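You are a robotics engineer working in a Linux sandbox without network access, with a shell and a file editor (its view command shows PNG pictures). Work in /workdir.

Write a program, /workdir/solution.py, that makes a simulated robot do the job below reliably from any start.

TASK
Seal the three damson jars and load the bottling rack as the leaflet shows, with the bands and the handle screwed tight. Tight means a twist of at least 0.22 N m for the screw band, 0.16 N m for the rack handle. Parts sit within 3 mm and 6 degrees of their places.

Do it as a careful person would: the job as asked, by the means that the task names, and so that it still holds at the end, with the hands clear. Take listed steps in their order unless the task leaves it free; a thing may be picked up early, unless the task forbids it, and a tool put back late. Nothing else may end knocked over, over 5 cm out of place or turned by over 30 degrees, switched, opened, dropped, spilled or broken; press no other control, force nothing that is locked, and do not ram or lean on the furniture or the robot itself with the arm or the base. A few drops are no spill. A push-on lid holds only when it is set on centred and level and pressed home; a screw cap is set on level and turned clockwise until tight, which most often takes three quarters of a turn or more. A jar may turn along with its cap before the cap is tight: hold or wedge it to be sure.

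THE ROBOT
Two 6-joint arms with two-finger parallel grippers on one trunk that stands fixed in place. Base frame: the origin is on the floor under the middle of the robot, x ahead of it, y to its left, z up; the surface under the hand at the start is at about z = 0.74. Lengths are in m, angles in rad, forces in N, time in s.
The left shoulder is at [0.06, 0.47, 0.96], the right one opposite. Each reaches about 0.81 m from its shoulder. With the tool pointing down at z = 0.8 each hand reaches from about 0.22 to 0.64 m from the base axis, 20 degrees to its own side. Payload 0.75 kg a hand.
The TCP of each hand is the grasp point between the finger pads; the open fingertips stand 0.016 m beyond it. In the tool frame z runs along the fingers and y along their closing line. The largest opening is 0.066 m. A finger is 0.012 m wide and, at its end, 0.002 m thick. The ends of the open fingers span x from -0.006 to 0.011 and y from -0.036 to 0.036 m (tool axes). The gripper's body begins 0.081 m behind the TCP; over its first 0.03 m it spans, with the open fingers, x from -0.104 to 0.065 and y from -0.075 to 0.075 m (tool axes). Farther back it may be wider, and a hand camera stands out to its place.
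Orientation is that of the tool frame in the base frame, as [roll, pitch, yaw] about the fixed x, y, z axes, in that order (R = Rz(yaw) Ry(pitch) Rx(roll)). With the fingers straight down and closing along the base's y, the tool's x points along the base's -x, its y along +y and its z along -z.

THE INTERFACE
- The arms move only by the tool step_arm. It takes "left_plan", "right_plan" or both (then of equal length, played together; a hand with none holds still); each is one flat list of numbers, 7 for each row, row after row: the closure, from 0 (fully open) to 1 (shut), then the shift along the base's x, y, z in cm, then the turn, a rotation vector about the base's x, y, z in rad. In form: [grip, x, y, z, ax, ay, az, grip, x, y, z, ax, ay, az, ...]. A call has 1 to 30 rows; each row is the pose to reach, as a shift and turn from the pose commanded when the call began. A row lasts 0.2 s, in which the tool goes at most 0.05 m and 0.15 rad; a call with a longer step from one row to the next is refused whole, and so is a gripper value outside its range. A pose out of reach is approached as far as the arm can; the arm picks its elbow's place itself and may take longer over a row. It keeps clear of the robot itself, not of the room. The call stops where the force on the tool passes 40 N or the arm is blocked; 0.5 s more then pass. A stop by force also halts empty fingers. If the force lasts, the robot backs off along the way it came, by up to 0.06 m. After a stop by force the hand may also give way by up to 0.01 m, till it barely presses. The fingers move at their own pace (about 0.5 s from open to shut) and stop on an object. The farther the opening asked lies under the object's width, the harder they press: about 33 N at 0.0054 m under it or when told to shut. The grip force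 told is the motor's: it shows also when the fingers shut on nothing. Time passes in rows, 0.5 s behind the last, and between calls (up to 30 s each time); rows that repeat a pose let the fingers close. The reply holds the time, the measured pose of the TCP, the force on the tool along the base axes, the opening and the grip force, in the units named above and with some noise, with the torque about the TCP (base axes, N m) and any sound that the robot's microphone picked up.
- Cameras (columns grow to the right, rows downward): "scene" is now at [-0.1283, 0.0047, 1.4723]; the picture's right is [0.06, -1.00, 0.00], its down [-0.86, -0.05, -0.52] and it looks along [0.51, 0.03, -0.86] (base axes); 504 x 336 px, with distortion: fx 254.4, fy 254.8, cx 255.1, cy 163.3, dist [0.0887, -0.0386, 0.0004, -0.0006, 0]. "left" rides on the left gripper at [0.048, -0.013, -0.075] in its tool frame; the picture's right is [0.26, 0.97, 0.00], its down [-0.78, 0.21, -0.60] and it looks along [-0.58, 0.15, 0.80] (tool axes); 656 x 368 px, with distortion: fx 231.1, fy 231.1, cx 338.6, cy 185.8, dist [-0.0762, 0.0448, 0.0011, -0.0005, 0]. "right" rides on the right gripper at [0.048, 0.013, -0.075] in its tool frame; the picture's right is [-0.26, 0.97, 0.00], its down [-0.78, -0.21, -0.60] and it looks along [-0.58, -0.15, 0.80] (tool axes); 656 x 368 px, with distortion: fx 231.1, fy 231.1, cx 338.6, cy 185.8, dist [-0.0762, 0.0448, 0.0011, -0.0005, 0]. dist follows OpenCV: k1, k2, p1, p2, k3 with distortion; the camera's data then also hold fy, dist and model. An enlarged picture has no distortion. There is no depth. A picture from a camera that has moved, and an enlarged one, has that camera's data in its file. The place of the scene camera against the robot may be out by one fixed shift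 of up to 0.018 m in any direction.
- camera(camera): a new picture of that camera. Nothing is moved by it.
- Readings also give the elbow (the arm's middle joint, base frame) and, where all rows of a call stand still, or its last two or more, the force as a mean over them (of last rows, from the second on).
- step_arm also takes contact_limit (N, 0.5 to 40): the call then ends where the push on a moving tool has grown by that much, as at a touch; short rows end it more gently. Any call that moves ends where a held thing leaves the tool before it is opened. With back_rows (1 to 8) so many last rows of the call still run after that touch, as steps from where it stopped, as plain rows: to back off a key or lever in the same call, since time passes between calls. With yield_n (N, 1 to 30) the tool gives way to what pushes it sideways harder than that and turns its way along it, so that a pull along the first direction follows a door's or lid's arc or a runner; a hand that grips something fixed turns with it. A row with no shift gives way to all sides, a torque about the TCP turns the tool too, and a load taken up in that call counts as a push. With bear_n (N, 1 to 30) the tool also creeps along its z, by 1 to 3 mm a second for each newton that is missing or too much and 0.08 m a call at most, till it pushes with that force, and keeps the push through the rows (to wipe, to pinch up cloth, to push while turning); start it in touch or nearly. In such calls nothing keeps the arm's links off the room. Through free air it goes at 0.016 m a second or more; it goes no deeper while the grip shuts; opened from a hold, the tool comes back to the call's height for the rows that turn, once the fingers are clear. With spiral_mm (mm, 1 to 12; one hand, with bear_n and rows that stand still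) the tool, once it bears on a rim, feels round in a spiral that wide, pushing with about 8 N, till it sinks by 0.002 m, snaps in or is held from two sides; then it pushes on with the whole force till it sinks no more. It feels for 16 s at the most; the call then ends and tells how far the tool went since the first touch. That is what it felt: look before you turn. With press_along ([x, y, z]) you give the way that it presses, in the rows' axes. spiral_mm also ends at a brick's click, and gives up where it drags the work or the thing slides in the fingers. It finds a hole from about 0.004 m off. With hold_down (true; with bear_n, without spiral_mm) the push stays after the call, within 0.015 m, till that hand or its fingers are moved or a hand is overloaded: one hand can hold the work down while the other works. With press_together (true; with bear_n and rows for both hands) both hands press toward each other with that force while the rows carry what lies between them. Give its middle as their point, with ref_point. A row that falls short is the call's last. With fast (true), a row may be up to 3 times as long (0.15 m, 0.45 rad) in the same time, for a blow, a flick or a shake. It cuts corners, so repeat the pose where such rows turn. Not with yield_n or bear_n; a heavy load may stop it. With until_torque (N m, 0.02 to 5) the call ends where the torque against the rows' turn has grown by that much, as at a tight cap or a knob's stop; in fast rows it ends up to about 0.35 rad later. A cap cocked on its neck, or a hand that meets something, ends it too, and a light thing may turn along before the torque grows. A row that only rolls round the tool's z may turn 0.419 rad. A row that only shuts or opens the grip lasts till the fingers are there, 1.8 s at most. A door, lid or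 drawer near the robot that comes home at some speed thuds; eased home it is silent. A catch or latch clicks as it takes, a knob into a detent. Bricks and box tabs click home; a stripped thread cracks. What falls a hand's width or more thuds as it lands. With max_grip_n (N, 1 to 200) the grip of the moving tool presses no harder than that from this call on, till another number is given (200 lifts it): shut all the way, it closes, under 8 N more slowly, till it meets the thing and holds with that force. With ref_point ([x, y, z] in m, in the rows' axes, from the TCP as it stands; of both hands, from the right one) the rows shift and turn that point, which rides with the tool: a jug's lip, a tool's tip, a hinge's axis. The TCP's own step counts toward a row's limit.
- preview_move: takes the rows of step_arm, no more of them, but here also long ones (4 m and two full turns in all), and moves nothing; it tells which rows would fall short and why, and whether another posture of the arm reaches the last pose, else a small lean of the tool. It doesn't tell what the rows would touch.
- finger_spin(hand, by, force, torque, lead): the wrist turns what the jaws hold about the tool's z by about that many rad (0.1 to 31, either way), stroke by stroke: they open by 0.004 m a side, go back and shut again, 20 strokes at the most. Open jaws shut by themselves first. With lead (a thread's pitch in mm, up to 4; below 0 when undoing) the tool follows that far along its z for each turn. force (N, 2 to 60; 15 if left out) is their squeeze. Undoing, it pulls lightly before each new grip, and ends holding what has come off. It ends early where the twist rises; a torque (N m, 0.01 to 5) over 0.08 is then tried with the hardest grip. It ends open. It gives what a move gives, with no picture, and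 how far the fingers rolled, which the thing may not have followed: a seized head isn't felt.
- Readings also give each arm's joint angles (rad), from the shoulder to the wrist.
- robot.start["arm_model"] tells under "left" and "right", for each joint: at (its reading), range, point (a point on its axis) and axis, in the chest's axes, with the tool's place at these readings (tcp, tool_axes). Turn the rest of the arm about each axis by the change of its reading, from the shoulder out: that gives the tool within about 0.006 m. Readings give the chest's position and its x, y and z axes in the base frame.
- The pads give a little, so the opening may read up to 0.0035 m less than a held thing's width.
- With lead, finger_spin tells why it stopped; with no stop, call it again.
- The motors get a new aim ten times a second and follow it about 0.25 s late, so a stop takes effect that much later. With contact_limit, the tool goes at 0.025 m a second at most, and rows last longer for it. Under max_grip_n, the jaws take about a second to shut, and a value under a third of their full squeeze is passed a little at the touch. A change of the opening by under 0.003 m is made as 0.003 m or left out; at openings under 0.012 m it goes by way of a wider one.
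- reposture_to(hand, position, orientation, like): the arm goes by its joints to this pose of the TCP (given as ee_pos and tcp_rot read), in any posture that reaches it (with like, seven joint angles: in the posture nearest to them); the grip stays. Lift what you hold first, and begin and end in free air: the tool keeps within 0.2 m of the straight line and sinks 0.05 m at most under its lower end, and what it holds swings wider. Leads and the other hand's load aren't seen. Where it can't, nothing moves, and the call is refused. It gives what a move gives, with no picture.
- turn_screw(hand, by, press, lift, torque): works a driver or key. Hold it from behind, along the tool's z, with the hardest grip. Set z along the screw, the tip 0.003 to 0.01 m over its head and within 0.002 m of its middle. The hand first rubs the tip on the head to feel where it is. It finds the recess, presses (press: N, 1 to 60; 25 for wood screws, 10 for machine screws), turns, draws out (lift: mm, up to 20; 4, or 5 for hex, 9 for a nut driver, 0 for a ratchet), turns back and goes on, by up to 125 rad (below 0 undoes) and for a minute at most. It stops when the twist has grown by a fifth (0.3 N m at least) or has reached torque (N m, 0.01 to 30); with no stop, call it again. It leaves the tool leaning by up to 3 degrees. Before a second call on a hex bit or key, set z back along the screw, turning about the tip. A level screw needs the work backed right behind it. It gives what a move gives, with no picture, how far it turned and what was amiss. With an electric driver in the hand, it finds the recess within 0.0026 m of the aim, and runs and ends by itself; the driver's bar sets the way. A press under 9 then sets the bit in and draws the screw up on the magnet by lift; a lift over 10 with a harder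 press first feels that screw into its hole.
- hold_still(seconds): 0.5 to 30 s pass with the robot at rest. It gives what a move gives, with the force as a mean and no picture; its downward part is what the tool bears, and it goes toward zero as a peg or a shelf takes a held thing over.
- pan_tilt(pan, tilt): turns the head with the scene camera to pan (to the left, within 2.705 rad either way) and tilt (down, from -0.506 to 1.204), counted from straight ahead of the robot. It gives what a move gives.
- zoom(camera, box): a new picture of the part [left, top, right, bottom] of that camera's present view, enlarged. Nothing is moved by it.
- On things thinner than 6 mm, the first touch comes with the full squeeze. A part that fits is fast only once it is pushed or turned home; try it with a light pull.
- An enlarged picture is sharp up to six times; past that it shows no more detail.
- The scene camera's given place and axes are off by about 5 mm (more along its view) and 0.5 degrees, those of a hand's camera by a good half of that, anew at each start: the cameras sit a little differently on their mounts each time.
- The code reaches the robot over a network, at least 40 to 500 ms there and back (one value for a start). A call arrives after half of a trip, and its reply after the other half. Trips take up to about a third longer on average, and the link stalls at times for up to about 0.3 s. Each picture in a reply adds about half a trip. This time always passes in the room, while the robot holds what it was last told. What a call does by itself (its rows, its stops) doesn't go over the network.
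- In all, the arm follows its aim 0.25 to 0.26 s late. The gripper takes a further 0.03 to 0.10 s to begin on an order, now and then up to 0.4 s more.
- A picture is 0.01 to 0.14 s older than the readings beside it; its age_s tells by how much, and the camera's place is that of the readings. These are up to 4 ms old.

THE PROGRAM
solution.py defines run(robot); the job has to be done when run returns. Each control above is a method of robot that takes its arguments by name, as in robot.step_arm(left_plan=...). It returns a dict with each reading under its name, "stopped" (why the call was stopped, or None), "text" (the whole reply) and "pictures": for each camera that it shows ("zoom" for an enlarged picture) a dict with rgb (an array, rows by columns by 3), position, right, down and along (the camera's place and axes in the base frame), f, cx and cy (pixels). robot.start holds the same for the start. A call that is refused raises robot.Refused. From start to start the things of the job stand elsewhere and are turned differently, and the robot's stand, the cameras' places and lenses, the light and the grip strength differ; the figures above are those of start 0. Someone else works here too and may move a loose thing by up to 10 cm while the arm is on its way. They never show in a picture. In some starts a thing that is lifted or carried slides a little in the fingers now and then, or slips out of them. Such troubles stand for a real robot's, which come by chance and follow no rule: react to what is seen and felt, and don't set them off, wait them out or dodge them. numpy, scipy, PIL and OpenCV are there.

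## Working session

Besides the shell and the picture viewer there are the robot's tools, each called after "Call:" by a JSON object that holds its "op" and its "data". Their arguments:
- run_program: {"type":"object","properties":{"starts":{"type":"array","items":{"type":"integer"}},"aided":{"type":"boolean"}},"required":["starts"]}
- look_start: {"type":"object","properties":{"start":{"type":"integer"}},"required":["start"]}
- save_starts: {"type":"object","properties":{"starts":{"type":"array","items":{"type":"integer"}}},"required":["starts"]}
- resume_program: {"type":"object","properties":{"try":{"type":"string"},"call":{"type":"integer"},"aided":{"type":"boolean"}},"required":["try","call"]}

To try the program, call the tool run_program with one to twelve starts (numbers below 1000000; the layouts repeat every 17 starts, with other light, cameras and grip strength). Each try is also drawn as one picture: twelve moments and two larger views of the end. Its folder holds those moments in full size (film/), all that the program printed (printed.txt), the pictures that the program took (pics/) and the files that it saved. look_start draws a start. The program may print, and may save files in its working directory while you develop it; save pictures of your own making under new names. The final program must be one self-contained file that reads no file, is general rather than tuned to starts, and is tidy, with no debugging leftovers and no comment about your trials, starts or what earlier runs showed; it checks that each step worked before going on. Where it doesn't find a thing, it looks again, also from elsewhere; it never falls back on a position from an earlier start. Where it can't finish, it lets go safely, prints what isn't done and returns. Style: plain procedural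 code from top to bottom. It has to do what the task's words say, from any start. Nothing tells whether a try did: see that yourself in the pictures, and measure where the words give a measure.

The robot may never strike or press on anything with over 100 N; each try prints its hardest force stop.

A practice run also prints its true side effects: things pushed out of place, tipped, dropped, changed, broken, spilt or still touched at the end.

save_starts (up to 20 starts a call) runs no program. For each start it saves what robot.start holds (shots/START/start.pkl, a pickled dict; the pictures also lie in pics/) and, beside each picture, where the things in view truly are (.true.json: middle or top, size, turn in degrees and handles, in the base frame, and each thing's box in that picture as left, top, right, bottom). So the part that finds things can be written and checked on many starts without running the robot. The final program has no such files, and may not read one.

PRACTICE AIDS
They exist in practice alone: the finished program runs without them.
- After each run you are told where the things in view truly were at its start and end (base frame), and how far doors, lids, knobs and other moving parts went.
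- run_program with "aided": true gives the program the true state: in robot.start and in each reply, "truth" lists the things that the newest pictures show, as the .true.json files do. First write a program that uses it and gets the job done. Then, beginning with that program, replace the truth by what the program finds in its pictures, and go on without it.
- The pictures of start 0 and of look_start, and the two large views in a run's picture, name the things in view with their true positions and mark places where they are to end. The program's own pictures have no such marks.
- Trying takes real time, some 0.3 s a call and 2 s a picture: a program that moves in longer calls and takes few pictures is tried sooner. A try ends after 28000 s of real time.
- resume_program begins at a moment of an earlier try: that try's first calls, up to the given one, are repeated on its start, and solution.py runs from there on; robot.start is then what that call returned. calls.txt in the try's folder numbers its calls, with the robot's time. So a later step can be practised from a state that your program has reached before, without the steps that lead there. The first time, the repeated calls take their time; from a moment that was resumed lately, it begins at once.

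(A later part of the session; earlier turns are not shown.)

View /workdir/tmp/a.png

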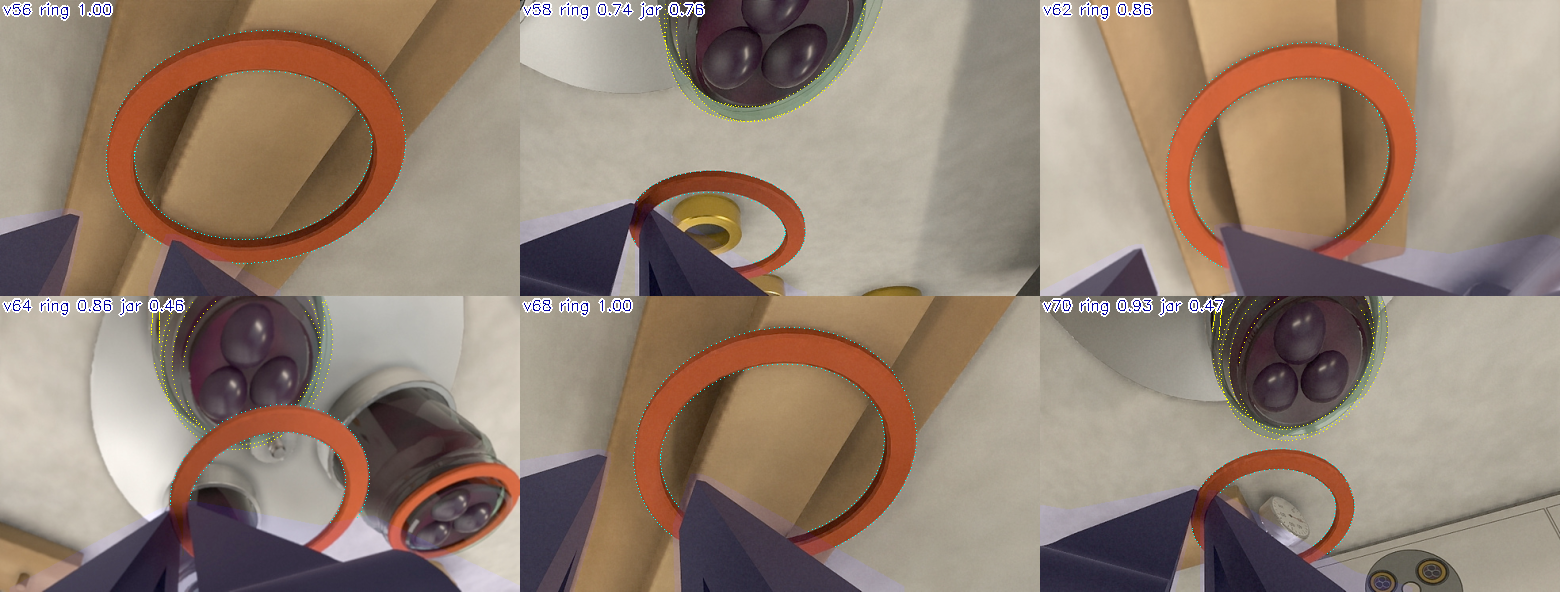

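```bash
cd /workdir && wc -l src/*.py dev/*.py && cat build.sh && cat src/a_core.py
```

```text
   180 src/a_core.py
   296 src/c_vision.py
   164 src/d_motion.py
   147 src/e_space.py
   197 src/f_look.py
   374 src/g_find.py
   281 src/h_plan.py
   141 src/i_hands.py
   180 src/j_steps.py
    79 src/k_main.py
    14 dev/data.py
   125 dev/dbg.py
    18 dev/e0.py
    45 dev/fit0.py
    53 dev/kin.py
     4 dev/resume.py
    34 dev/t1.py
    34 dev/t2.py
    43 dev/t3.py
    28 dev/t4.py
    76 dev/t5.py
    12 dev/t6.py
    13 dev/t7.py
    17 dev/t8.py
     6 dev/t9.py
    37 dev/vis.py
    38 dev/x.py
  2636 total
#!/bin/sh
# ./build.sh            -> final solution.py
# [SNAP=file] ./build.sh dev [files] -> with logging (and an experiment's run())
cd /workdir
if [ "$1" = dev ]; then shift; cat src/[a-z]_*.py dev/dbg.py "$@" > solution.py; echo "run = guarded(run)" >> solution.py
  if [ -n "$SNAP" ]; then echo "SNAP = '$(base64 -w0 $SNAP)'" >> solution.py; python3 -c "import pickle,sys;print('resume at call',pickle.load(open('$SNAP','rb'))[2])"; else echo "SNAP = None" >> solution.py; fi
else cat src/[a-z]_*.py > solution.py; fi
python3 -m py_compile solution.py && wc -l solution.py
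"""Seal three damson jars and load the bottling rack as the leaflet shows."""
import itertools

import cv2
import numpy as np
from scipy.optimize import least_squares
from scipy.spatial.transform import Rotation

# ---------------------------------------------------------------- geometry

TABLE = 0.74
UP = np.array([0.0, 0.0, 1.0])
EYE = np.eye(3)
DOWN = np.diag([-1.0, 1.0, -1.0])


def norm(v):
    return float(np.linalg.norm(v))


def unit(v):
    return np.asarray(v, float) / max(norm(v), 1e-12)


def cross(a, b):
    return np.array([a[1] * b[2] - a[2] * b[1], a[2] * b[0] - a[0] * b[2], a[0] * b[1] - a[1] * b[0]])


def rx(a):
    c, s = np.cos(a), np.sin(a)
    return np.array([[1, 0, 0], [0, c, -s], [0, s, c]])


def ry(a):
    c, s = np.cos(a), np.sin(a)
    return np.array([[c, 0, s], [0, 1, 0], [-s, 0, c]])


def rz(a):
    c, s = np.cos(a), np.sin(a)
    return np.array([[c, -s, 0], [s, c, 0], [0, 0, 1]])


def turn(v):
    """The rotation matrix of a rotation vector."""
    return cv2.Rodrigues(np.asarray(v, float))[0]


def turn_of(R):
    """The rotation vector of a rotation matrix."""
    return Rotation.from_matrix(R).as_rotvec()


def angle(a, b):
    return float(np.arctan2(norm(cross(a, b)), np.dot(a, b)))


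def swing(a, b):
    """The smallest rotation that takes direction a to direction b."""
    axis = cross(a, b)
    if norm(axis) < 1e-9:
        axis = cross(a, [0.6, 0.7, 0.3])
    return turn(unit(axis) * angle(a, b))


def heading(a):
    return np.array([np.cos(a), np.sin(a), 0.0])


def compose(a, b):
    """Poses are (position, rotation) pairs; this is pose b, given in frame a, in a's own frame of reference."""
    return a[0] + a[1] @ b[0], a[1] @ b[1]


def invert(a):
    return -a[1].T @ a[0], a[1].T


def shifted(a, d):
    return a[0] + d, a[1]


# ---------------------------------------------------------------- the arms' kinematics

SIDE = {"left": -1, "right": 1}
OTHER = {"left": "right", "right": "left"}
SHOULDER = {hand: np.array([0.06, -0.47 * s, 0.96]) for hand, s in SIDE.items()}
UPPER_ARM = np.array([0.05955, 0.0, 0.3])
FOREARM = 0.3
WRIST_TO_TCP = 0.1997
LINK_TO_TOOL = np.array([[0, 0, 1.0], [0, 1, 0], [-1, 0, 0]])
# Joint ranges that are used: the elbow stays bent and the wrist stays away from its straight, singular posture.
JOINT_MIN = np.array([-1.2, -1.1, 0.42, -2.9, 0.28, -2.97])
JOINT_MAX = np.array([1.7, 1.21, 2.9, 2.9, 2.12, 2.97])
MAX_OPENING = 0.066

ARM = {}


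def chain(hand, q):
    """The nominal tool pose at joint angles q, with the joints' axes and a point on each."""
    s, base = SIDE[hand], SHOULDER[hand]
    waist = rz(s * q[0])
    upper = waist @ ry(q[1])
    fore = upper @ ry(q[2] - np.pi / 2)
    rolled = fore @ rx(s * q[3])
    palm = rolled @ ry(q[4]) @ rx(s * q[5])
    elbow = base + upper @ UPPER_ARM
    wrist = elbow + FOREARM * fore[:, 0]
    axes = np.array([s * UP, waist[:, 1], waist[:, 1], s * fore[:, 0], rolled[:, 1], s * palm[:, 0]])
    points = np.array([base, base, elbow, wrist, wrist, wrist])
    return wrist + WRIST_TO_TCP * palm[:, 0], palm @ LINK_TO_TOOL, axes, points


def forward(hand, q):
    return chain(hand, q)[:2]


def inverse(hand, pose):
    """Joint angles for a nominal tool pose, or None where it is out of reach."""
    s, palm = SIDE[hand], pose[1] @ LINK_TO_TOOL.T
    w = pose[0] - WRIST_TO_TCP * palm[:, 0] - SHOULDER[hand]
    out, a, d = np.hypot(w[0], w[1]), norm(UPPER_ARM), norm(w)
    if not 0.05 < d < a + FOREARM - 1e-4:
        return None
    kink = np.arctan2(UPPER_ARM[0], UPPER_ARM[2])
    waist = np.arctan2(w[1], w[0])
    lift = np.arctan2(out, w[2]) - np.arccos((a * a + d * d - FOREARM ** 2) / (2 * a * d)) - kink
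    bend = np.pi - np.arccos((a * a + FOREARM ** 2 - d * d) / (2 * a * FOREARM)) + kink
    M = (rz(waist) @ ry(lift + bend - np.pi / 2)).T @ palm
    return np.array([s * waist, lift, bend, s * np.arctan2(M[1, 0], -M[2, 0]),
                     np.arccos(np.clip(M[0, 0], -1, 1)), s * np.arctan2(M[0, 1], M[0, 2])])


def gravity_levers(q):
    """How hard the arm's weight pulls on each joint, as a lever arm in m."""
    pitch = q[1] + q[2] - np.pi / 2
    upper = UPPER_ARM[0] * np.cos(q[1]) + UPPER_ARM[2] * np.sin(q[1])
    palm = 0.03 * (np.cos(pitch) * np.cos(q[4]) - np.sin(pitch) * np.cos(q[3]) * np.sin(q[4]))
    fore = 0.52 * FOREARM * np.cos(pitch) + palm
    twist = -0.03 * np.cos(pitch) * np.sin(q[3]) * np.sin(q[4])
    nod = 0.03 * (np.cos(pitch) * np.cos(q[3]) * np.cos(q[4]) - np.sin(pitch) * np.sin(q[4]))
    return np.array([0.0, 0.83 * upper + fore, fore, twist, nod, 0.0])


# An arm's errors: joint zeros (6), bending under its weight (6), base shift and turn (6), camera shift and turn (6).
ERROR_SPREAD = np.array([0.02, 0.02, 0.02, 0.03, 0.03, 0.04, 1e-6, 0.03, 0.06, 0.1, 0.1, 1e-6,
                         0.008, 0.008, 0.008, 0.01, 0.01, 0.01, 0.004, 0.004, 0.004, 0.008, 0.008, 0.008])


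def camera_pose(hand, q, errors=None):
    """Where a hand's camera truly is when its arm reads q."""
    e = ARM[hand]["errors"] if errors is None else errors
    p, R = forward(hand, q + e[:6] + e[6:12] * gravity_levers(q))
    B = turn(e[15:18])
    flange = SHOULDER[hand] + e[12:15] + B @ (p - SHOULDER[hand]), B @ R
    mount = ARM[hand]["mount"]
    return compose(flange, (mount[0] + e[18:21], turn(e[21:24]) @ mount[1]))


def tool_pose(hand, q=None):
    """Where the fingers truly are when the arm reads q (by default: now)."""
    return compose(camera_pose(hand, ARM[hand]["q"] if q is None else q), ARM[hand]["fingers"])


def joints_for(hand, pose, margin=0.0):
    """The readings at which the fingers truly have this pose, or None where the arm cannot take it."""
    e, mount = ARM[hand]["errors"], ARM[hand]["mount"]
    camera = compose(pose, invert(ARM[hand]["fingers"]))
    p, R = compose(camera, invert((mount[0] + e[18:21], turn(e[21:24]) @ mount[1])))
    B = turn(-e[15:18])
    q = inverse(hand, (SHOULDER[hand] + B @ (p - SHOULDER[hand] - e[12:15]), B @ R))
    if q is None:
        return None
    q = q - e[:6]
    q = q - e[6:12] * gravity_levers(q)
    q[5] = (q[5] + np.pi) % (2 * np.pi) - np.pi
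    return q if (q > JOINT_MIN + margin).all() and (q < JOINT_MAX - margin).all() else None
```

```bash
cd /workdir && cat src/c_vision.py
```

```text
# ---------------------------------------------------------------- the parts' shapes

def tube(r_out, z0, z1, edges="tbw", r_in=0.0, x=0.0, y=0.0):
    """A tube or cylinder, sizes in mm. Edges that show: t(op) and b(ottom) rims, T and B inner rims, w(all).

    A g among them marks glass, which hides only glass.
    """
    return (x / 1e3, y / 1e3, r_in / 1e3, r_out / 1e3, z0 / 1e3, z1 / 1e3, edges)


CUPS = [0.0662 * heading(np.pi / 2 + k * 2 * np.pi / 3) for k in range(3)]
SHAPE = {
    "rack": [tube(104.6, 0, 4, "t"), tube(13.8, 4, 20, "tw"), tube(3, 20, 34, "tw")]
    + [tube(34.4, 4, 26, "tTw", 31.3, 1e3 * c[0], 1e3 * c[1]) for c in CUPS],
    "jar": [tube(30, 0, 64, "bwg"), tube(26, 64, 84, "g"), tube(20.2, 84, 92, "g"), tube(27.3, 3, 63, "w"),
            tube(23, 63, 81, "")],
    "ring": [tube(26, 0, 2.4, "tbTBw", 21)],
    "lid": [tube(26, 0, 9.2)],
    "band": [tube(30, 0, 21.4, "bBw", 28), tube(30, 21.4, 22.8, "tTB", 20.2)],
    "handle": [tube(13.3, 0, 3.9, "tbBw", 3.3), tube(7.5, 3.9, 95.2, "w"), tube(17, 95.2, 135, "tbTw", 3.5)],
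    "thermometer": [tube(2.5, 0, 85, "w"), tube(21, 85, 98)],
}
# Arcs that show on a jar's glass top: radius, height, from and to which angle off the viewer, darker inside (1) or out.
JAR_ARCS = [(20.0, 84.3, 0, 50, -1), (23.2, 80.7, 0, 150, 1), (26.7, 78.0, 0, 90, 1), (26.4, 80.4, 0, 30, -1),
            (25.9, 83.9, 30, 180, 1), (20.0, 91.9, 70, 180, 1), (20.6, 84.0, 135, 180, 1), (29.3, 65.3, 60, 115, 1)]
HEIGHT = {kind: max(t[5] for t in tubes) for kind, tubes in SHAPE.items()}
RADIUS = {kind: max(t[3] for t in tubes) for kind, tubes in SHAPE.items()}
SIZE = {kind: np.hypot(HEIGHT[kind], RADIUS[kind]) for kind in SHAPE}
# Parts that stand out by their colour are found by their outline in this mix of the log red, green and blue.
TINT = {"ring": np.array([1.0, -1.0, 0.0]), "band": np.array([0.4, 0.6, -1.0]), "jar": np.array([-0.5, -0.4, -0.3])}


def middle(kind, pose):
    return pose[0] + pose[1][:, 2] * HEIGHT[kind] / 2


def opaque(kind):
    return [t for t in SHAPE[kind] if "g" not in t[6]]


def hidden(eye, points, tubes, slack=0.0003):
    """Which of the points lie behind one of the tubes, seen from eye (all in the tubes' frame)."""
    ray, out = points - eye, np.zeros(len(points), bool)
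    a = ray[:, 0] ** 2 + ray[:, 1] ** 2 + 1e-18
    dz = np.where(np.abs(ray[:, 2]) < 1e-9, 1e-9, ray[:, 2])
    for x, y, r_in, r_out, z0, z1, _ in tubes:
        ox, oy = eye[0] - x, eye[1] - y
        b, c = ray[:, 0] * ox + ray[:, 1] * oy, ox * ox + oy * oy
        t0, t1 = (z0 + slack - eye[2]) / dz, (z1 - slack - eye[2]) / dz
        square = b * b - a * (c - (r_out - slack) ** 2)
        root = np.sqrt(np.maximum(square, 0))
        enter = np.maximum(np.maximum(np.minimum(t0, t1), 0), (-b - root) / a)
        leave = np.minimum(np.minimum(np.maximum(t0, t1), 1), (-b + root) / a)
        hit = (square > 0) & (enter < leave)
        if r_in > 0:
            square = b * b - a * (c - (r_in + slack) ** 2)
            root = np.sqrt(np.maximum(square, 0))
            hit &= ~((square > 0) & ((-b - root) / a <= enter) & ((-b + root) / a >= leave))
        out |= hit
    return out


def outline(kind, pose, eye, step):
    """Points on the part's visible edges, a step apart, with their tangents and outward directions."""
    eye, layers = pose[1].T @ (eye - pose[0]), {}
    for x, y, r_in, r_out, z0, z1, edges in SHAPE[kind]:
        found = layers.setdefault("g" in edges, [np.zeros((0, 9))])
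        for mark, r, z, cap, wall in (("t", r_out, z1, 1, 1), ("b", r_out, z0, -1, 1),
                                      ("T", r_in, z1, 1, -1), ("B", r_in, z0, -1, -1)):
            if mark in edges:
                a = np.linspace(0, 2 * np.pi, max(8, int(2 * np.pi * r / step)), endpoint=False)
                radial = np.stack([np.cos(a), np.sin(a), 0 * a], 1)
                P = [x, y, z] + r * radial
                rim = np.hstack([P, radial[:, [1, 0, 2]] * [-1, 1, 0], wall * radial + cap * UP])
                if kind in TINT:
                    rim = rim[cap * (eye[2] - z) * wall * ((eye - P) * radial).sum(1) < 0]
                found.append(rim)
        off = np.hypot(eye[0] - x, eye[1] - y)
        if "w" in edges and off > r_out:
            n = max(1, int((z1 - z0) / step))
            heights = np.outer(z0 + (z1 - z0) * (np.arange(n) + 0.5) / n, UP)
            for sign in (-1, 1):
                radial = heading(np.arctan2(eye[1] - y, eye[0] - x) + sign * np.arccos(r_out / off))
                found.append(np.hstack([[x, y, 0] + r_out * radial + heights, np.tile(np.r_[UP, radial], (n, 1))]))
    layers = {glass: np.vstack(found) for glass, found in layers.items()}
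    found = [P[~hidden(eye, P[:, :3], SHAPE[kind] if glass else opaque(kind))] for glass, P in layers.items()]
    for r, z, start, end, sign in JAR_ARCS if kind == "jar" else ():
        a = np.arange(np.radians(start), np.radians(end), 700 * step / r) + 350 * step / r
        a = np.arctan2(eye[1], eye[0]) + np.r_[a, -a]
        radial = np.stack([np.cos(a), np.sin(a), 0 * a], 1)
        found.append(np.hstack([(r * radial + z * UP) / 1e3, radial[:, [1, 0, 2]] * [-1, 1, 0], sign * radial]))
    found = np.vstack(found)
    return pose[0] + found[:, :3] @ pose[1].T, found[:, 3:6] @ pose[1].T, found[:, 6:] @ pose[1].T


# ---------------------------------------------------------------- pictures

def project(view, points):
    X = (np.asarray(points) - view["pose"][0]) @ view["pose"][1]
    depth = np.maximum(X[..., 2], 1e-3)
    x, y = X[..., 0] / depth, X[..., 1] / depth
    if view["dist"] is not None:
        k1, k2, p1, p2, k3 = view["dist"]
        r2 = np.minimum(x * x + y * y, 4.0)
        k = 1 + r2 * (k1 + r2 * (k2 + r2 * k3))
        x, y = x * k + 2 * p1 * x * y + p2 * (r2 + 2 * x * x), y * k + p1 * (r2 + 2 * y * y) + 2 * p2 * x * y
    return np.stack([view["cx"] + view["fx"] * x, view["cy"] + view["fy"] * y], -1)


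def read_view(picture):
    """A picture with its camera's data as read; "log" is its smoothed logarithm, "mask" what is not to be used."""
    u, _, vt = np.linalg.svd(np.stack([picture["right"], picture["down"], picture["along"]], 1))
    rgb = np.asarray(picture["rgb"])
    return {"rgb": rgb, "log": cv2.GaussianBlur(np.log(rgb.astype(np.float32) + 20), (0, 0), 0.8),
            "pose": (np.array(picture["position"], float), u @ vt), "mask": np.zeros(rgb.shape[:2], bool),
            "fx": picture["f"], "fy": picture.get("fy", picture["f"]), "cx": picture["cx"], "cy": picture["cy"],
            "dist": picture.get("dist")}


def in_view(view, pixels, border=3):
    rows, cols = view["mask"].shape
    u, v = pixels[..., 0], pixels[..., 1]
    inside = (u > border) & (u < cols - 1 - border) & (v > border) & (v < rows - 1 - border)
    inside[inside] = ~view["mask"][v[inside].astype(int), u[inside].astype(int)]
    return inside


def pixel_size(view, point):
    """The length in m that one pixel covers at a point."""
    return max(0.03, (point - view["pose"][0]) @ view["pose"][1][:, 2]) / view["fx"]


def sample(image, pixels):
    pixels = pixels.astype(np.float32)
    return cv2.remap(image, pixels[..., 0], pixels[..., 1], cv2.INTER_LINEAR, borderMode=cv2.BORDER_REPLICATE)


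def image_edges(view, P, tangent, outward):
    """Pixels of edge points, and the edges' outward normals in the picture."""
    p = project(view, P)
    along = project(view, P + 1e-4 * tangent) - p
    n = along[:, ::-1] * [1, -1] / (np.linalg.norm(along, axis=1)[:, None] + 1e-12)
    n *= np.where(((project(view, P + 1e-4 * outward) - p) * n).sum(1) < 0, -1, 1)[:, None]
    return p, n


def seen_edges(view, kind, pose, covers=(), spacing=5.0):
    """A part's edge points that no other part (covers: kind and pose) hides, with their pixels and normals."""
    eye = view["pose"][0]
    P, tangent, outward = outline(kind, pose, eye, max(spacing * pixel_size(view, pose[0]), 0.0008))
    keep = (P - eye) @ view["pose"][1][:, 2] > 0.02
    for other, (p, R) in covers:
        keep &= ~hidden(R.T @ (eye - p), (P - p) @ R, opaque(other), -0.0003)
    return (P[keep],) + image_edges(view, P[keep], tangent[keep], outward[keep])


def nearest_edges(view, tint, p, n, reach):
    """For each pixel, the offset along its normal to the best edge within about reach pixels, and that edge's weight."""
    step = max(0.5, reach / 6)
    s = np.arange(-np.ceil(2 * reach / step) - 2, np.ceil(2 * reach / step) + 2.5) * step
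    line = p[:, None] + s[:, None] * n[:, None]
    side = (n[:, ::-1] * [1, -1])[:, None]
    profile = sum(sample(view["log"], line + k * side) for k in (-1.2, 0, 1.2)) / 3
    rise = (profile[:, 2:] - profile[:, :-2]) / min(2 * step, 2.5)
    g = np.linalg.norm(rise, axis=2) if tint is None else np.maximum(-rise @ tint, 0) * 1.5
    peaks = (g[:, 1:-1] > g[:, :-2]) & (g[:, 1:-1] >= g[:, 2:])
    score = np.sqrt(np.minimum(g[:, 1:-1], 0.3)) * peaks * np.exp(-0.5 * (s[2:-2] / reach) ** 2)
    i, rows = score.argmax(1) + 1, np.arange(len(g))
    a, b, c = g[rows, i - 1], g[rows, i], g[rows, i + 1]
    real = score.max(1) > 0
    offset = s[i + 1] + step * 0.5 * (a - c) / np.minimum(a - 2 * b + c, -1e-9) * real
    return offset, np.clip((b - 0.012) / 0.05, 0, 1) * real


def edge_field(view, tint, blur):
    """Two images that tell each pixel's edge direction, weighted by how distinct the edge is."""
    key = (None if tint is None else tuple(tint), round(blur, 1))
    if key not in view:
        image = view["log"] if tint is None else (view["log"] @ tint.astype(np.float32))[..., None]
        gy, gx = np.gradient(image, axis=(0, 1))
        xx, yy, xy = (gx * gx).sum(2), (gy * gy).sum(2), (gx * gy).sum(2)
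        if tint is None:
            shading = sum(np.square(cv2.GaussianBlur(g, (0, 0), 3)).sum(2) for g in (gx, gy))
            field = np.dstack([xx - yy, 2 * xy]) / (xx + yy + 3 * shading + 0.04 ** 2)[..., None]
        else:
            field = -np.dstack([gx, gy]) / np.sqrt(xx + yy + 0.08 ** 2)[..., None]
        field[view["mask"]] = 0
        field[[0, -1]] = field[:, [0, -1]] = 0
        view[key] = cv2.GaussianBlur(field.astype(np.float32), (0, 0), blur)
    return view[key]


def edge_match(view, tint, pixels, n, blur):
    """How well edges with normals n lie on the picture's edges, summed, for each row of their pixels."""
    if tint is None:
        n = np.stack([n[:, 0] ** 2 - n[:, 1] ** 2, 2 * n[:, 0] * n[:, 1]], 1)
    return np.einsum("spk,pk->s", sample(edge_field(view, tint, blur), pixels), n)


def moved(pose, centre, motion):
    """The pose after a motion: a shift and a rotation vector about centre."""
    R = turn(motion[3:])
    return centre + motion[:3] + R @ (pose[0] - centre), R @ pose[1]


def match_shifts(view, parts, shifts, stride, covers, spacing=8.0):
    """How well the parts' edges lie on the picture's after each of the shifts, which are a stride (pixels) apart."""
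    score, count = np.zeros(len(shifts)), 1
    for i, (kind, pose) in enumerate(parts):
        P, p, n = seen_edges(view, kind, pose, list(covers) + parts[:i] + parts[i + 1:], spacing)
        if len(p):
            flow = (project(view, P + 1e-3 * EYE[:, None]) - p).reshape(3, -1) / 1e-3
            score += edge_match(view, TINT.get(kind), p + (shifts @ flow).reshape(len(shifts), -1, 2), n, 0.6 * stride)
            count += len(p)
    return score / count


def slide(view, parts, centre, spread, motion, reach, depth, covers, rolls):
    """Search a grid around motion, reach across the line of sight and depth along it, for the best matches of edges."""
    size, (eye, axes), now = pixel_size(view, centre), view["pose"], centre + motion[:3]
    stride = max(0.7, reach / size / 11)
    steps = np.arange(-np.ceil(reach / size / stride), np.ceil(reach / size / stride) + 1) * stride
    ray, freedom = unit(now - eye), np.diag(np.square(spread[:3]))
    to_pixels = (project(view, now + 1e-3 * EYE) - project(view, now)).T / 1e-3
    across = freedom @ to_pixels.T @ np.linalg.inv(to_pixels @ freedom @ to_pixels.T)
    depths = np.linspace(-depth, depth, 5) if depth > 2 * stride * size else [0.0]
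    grid = np.stack(np.meshgrid(steps, steps, depths), -1).reshape(-1, 3) @ np.vstack([across.T, ray])
    peaks = []
    for roll in rolls:
        trial = np.r_[motion[:3], turn_of(turn(roll * (UP if spread[3] < spread[5] else ray)) @ turn(motion[3:]))]
        score = match_shifts(view, [(kind, moved(pose, centre, trial)) for kind, pose in parts], grid, stride, covers)
        score *= np.exp(-0.01 * np.square((motion[:3] + grid) / spread[:3]).sum(1))
        for _ in range(3):
            i = score.argmax()
            peaks.append((score[i], trial + np.r_[grid[i], 0, 0, 0]))
            apart = grid - grid[i]
            score[np.linalg.norm(apart - 0.8 * np.outer(apart @ ray, ray), axis=1) < 2.2 * stride * size] = -1
    peaks.sort(key=lambda peak: -peak[0])
    return [motion for score, motion in peaks[:4] if score >= min(0.7 * peaks[0][0], peaks[0][0])]


def refine(edges_at, centre, spread, motion, reach):
    """Least squares for the motion that lays edges on the pictures'.

    edges_at(motion) lists (view, tint, points, pixels, normals); spread is the prior's (3 m, 3 rad); reach is in m.
    """
    prior, motion = np.diag(1 / np.square(spread)), np.array(motion, float)
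    fit = {"motion": motion, "good": 0.0, "count": 0, "info": 0 * prior}
    for wide in list(reach * 0.75 ** np.arange(max(2, int(np.log(reach / 0.0002) / 0.29)))) + [0]:
        rows = []
        for view, tint, P, p, n in edges_at(motion):
            keep = in_view(view, p)
            if keep.any():
                P, p, n, size = P[keep], p[keep], n[keep], pixel_size(view, centre)
                floor = max(1.0, 0.0003 / size)
                width = max(floor, wide / size)
                offset, weight = nearest_edges(view, tint, p, n, width)
                J = np.stack([((project(view, P + 1e-4 * d) - p) * n).sum(1) for d in EYE], 1) / 1e-4
                J = np.hstack([J, np.cross(P - centre - motion[:3], J)])
                rows.append(np.column_stack([J / width, offset / width, weight, np.full(len(P), width / floor)]))
        if not rows:
            return fit
        rows = np.vstack(rows)
        J, offset, weight, step = rows[:, :6], rows[:, 6], rows[:, 7], np.zeros(6)
        trust = min(1.0, 60 / len(rows)) / 0.4 ** 2
        for _ in range(4):
            w = trust * weight / (1 + ((offset - J @ step) / 0.5) ** 2)
            info = (J * w[:, None]).T @ J
            step = np.linalg.solve(info + prior, J.T @ (w * offset) - prior @ motion)
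        motion = np.r_[motion[:3] + step[:3], turn_of(turn(step[3:]) @ turn(motion[3:]))]
        good = float(np.mean((np.abs(offset - J @ step) * rows[:, 8] < 0.9) * np.minimum(1, 2 * weight)))
        fit = {"motion": motion, "good": good, "count": len(rows), "info": info}
    return fit


def align(views, parts, spread, search=0.0, covers=(), reach=0.001, roll=0.0):
    """Fit parts (kind and pose), moving as one body, to the views; fit["pose"] is that of the first part.

    They may be off by search (m) and roll (rad) as a whole, and after that their edges by reach (m).
    """
    centre = middle(*parts[0])

    def edges_at(motion):
        now = [(k, moved(pose, centre, motion)) for k, pose in parts]
        return [(view, TINT.get(k)) + seen_edges(view, k, pose, list(covers) + now[:i] + now[i + 1:])
                for view in views for i, (k, pose) in enumerate(now)]

    starts, spread, rolls = [np.zeros(6)], np.array(spread), np.linspace(-roll, roll, 5 if roll else 1)
    if search:
        depth = min(0.016, 2 / norm(unit(centre - views[0]["pose"][0]) / spread[:3]))
        starts = [slide(views[0], parts, centre, spread, rough, 0.3 * search, 0.6 * depth, covers, 0.3 * rolls)[0]
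                  for rough in slide(views[0], parts, centre, spread, starts[0], search, depth, covers, rolls)]
    fit = max((refine(edges_at, centre, spread, start, max(reach, search / 25)) for start in starts),
              key=lambda fit: fit["good"] * fit["count"] ** 0.3 - 0.02 * norm(fit["motion"] / spread) ** 2)
    fit["pose"], fit["centre"] = moved(parts[0][1], centre, fit["motion"]), centre + fit["motion"][:3]
    return fit
```

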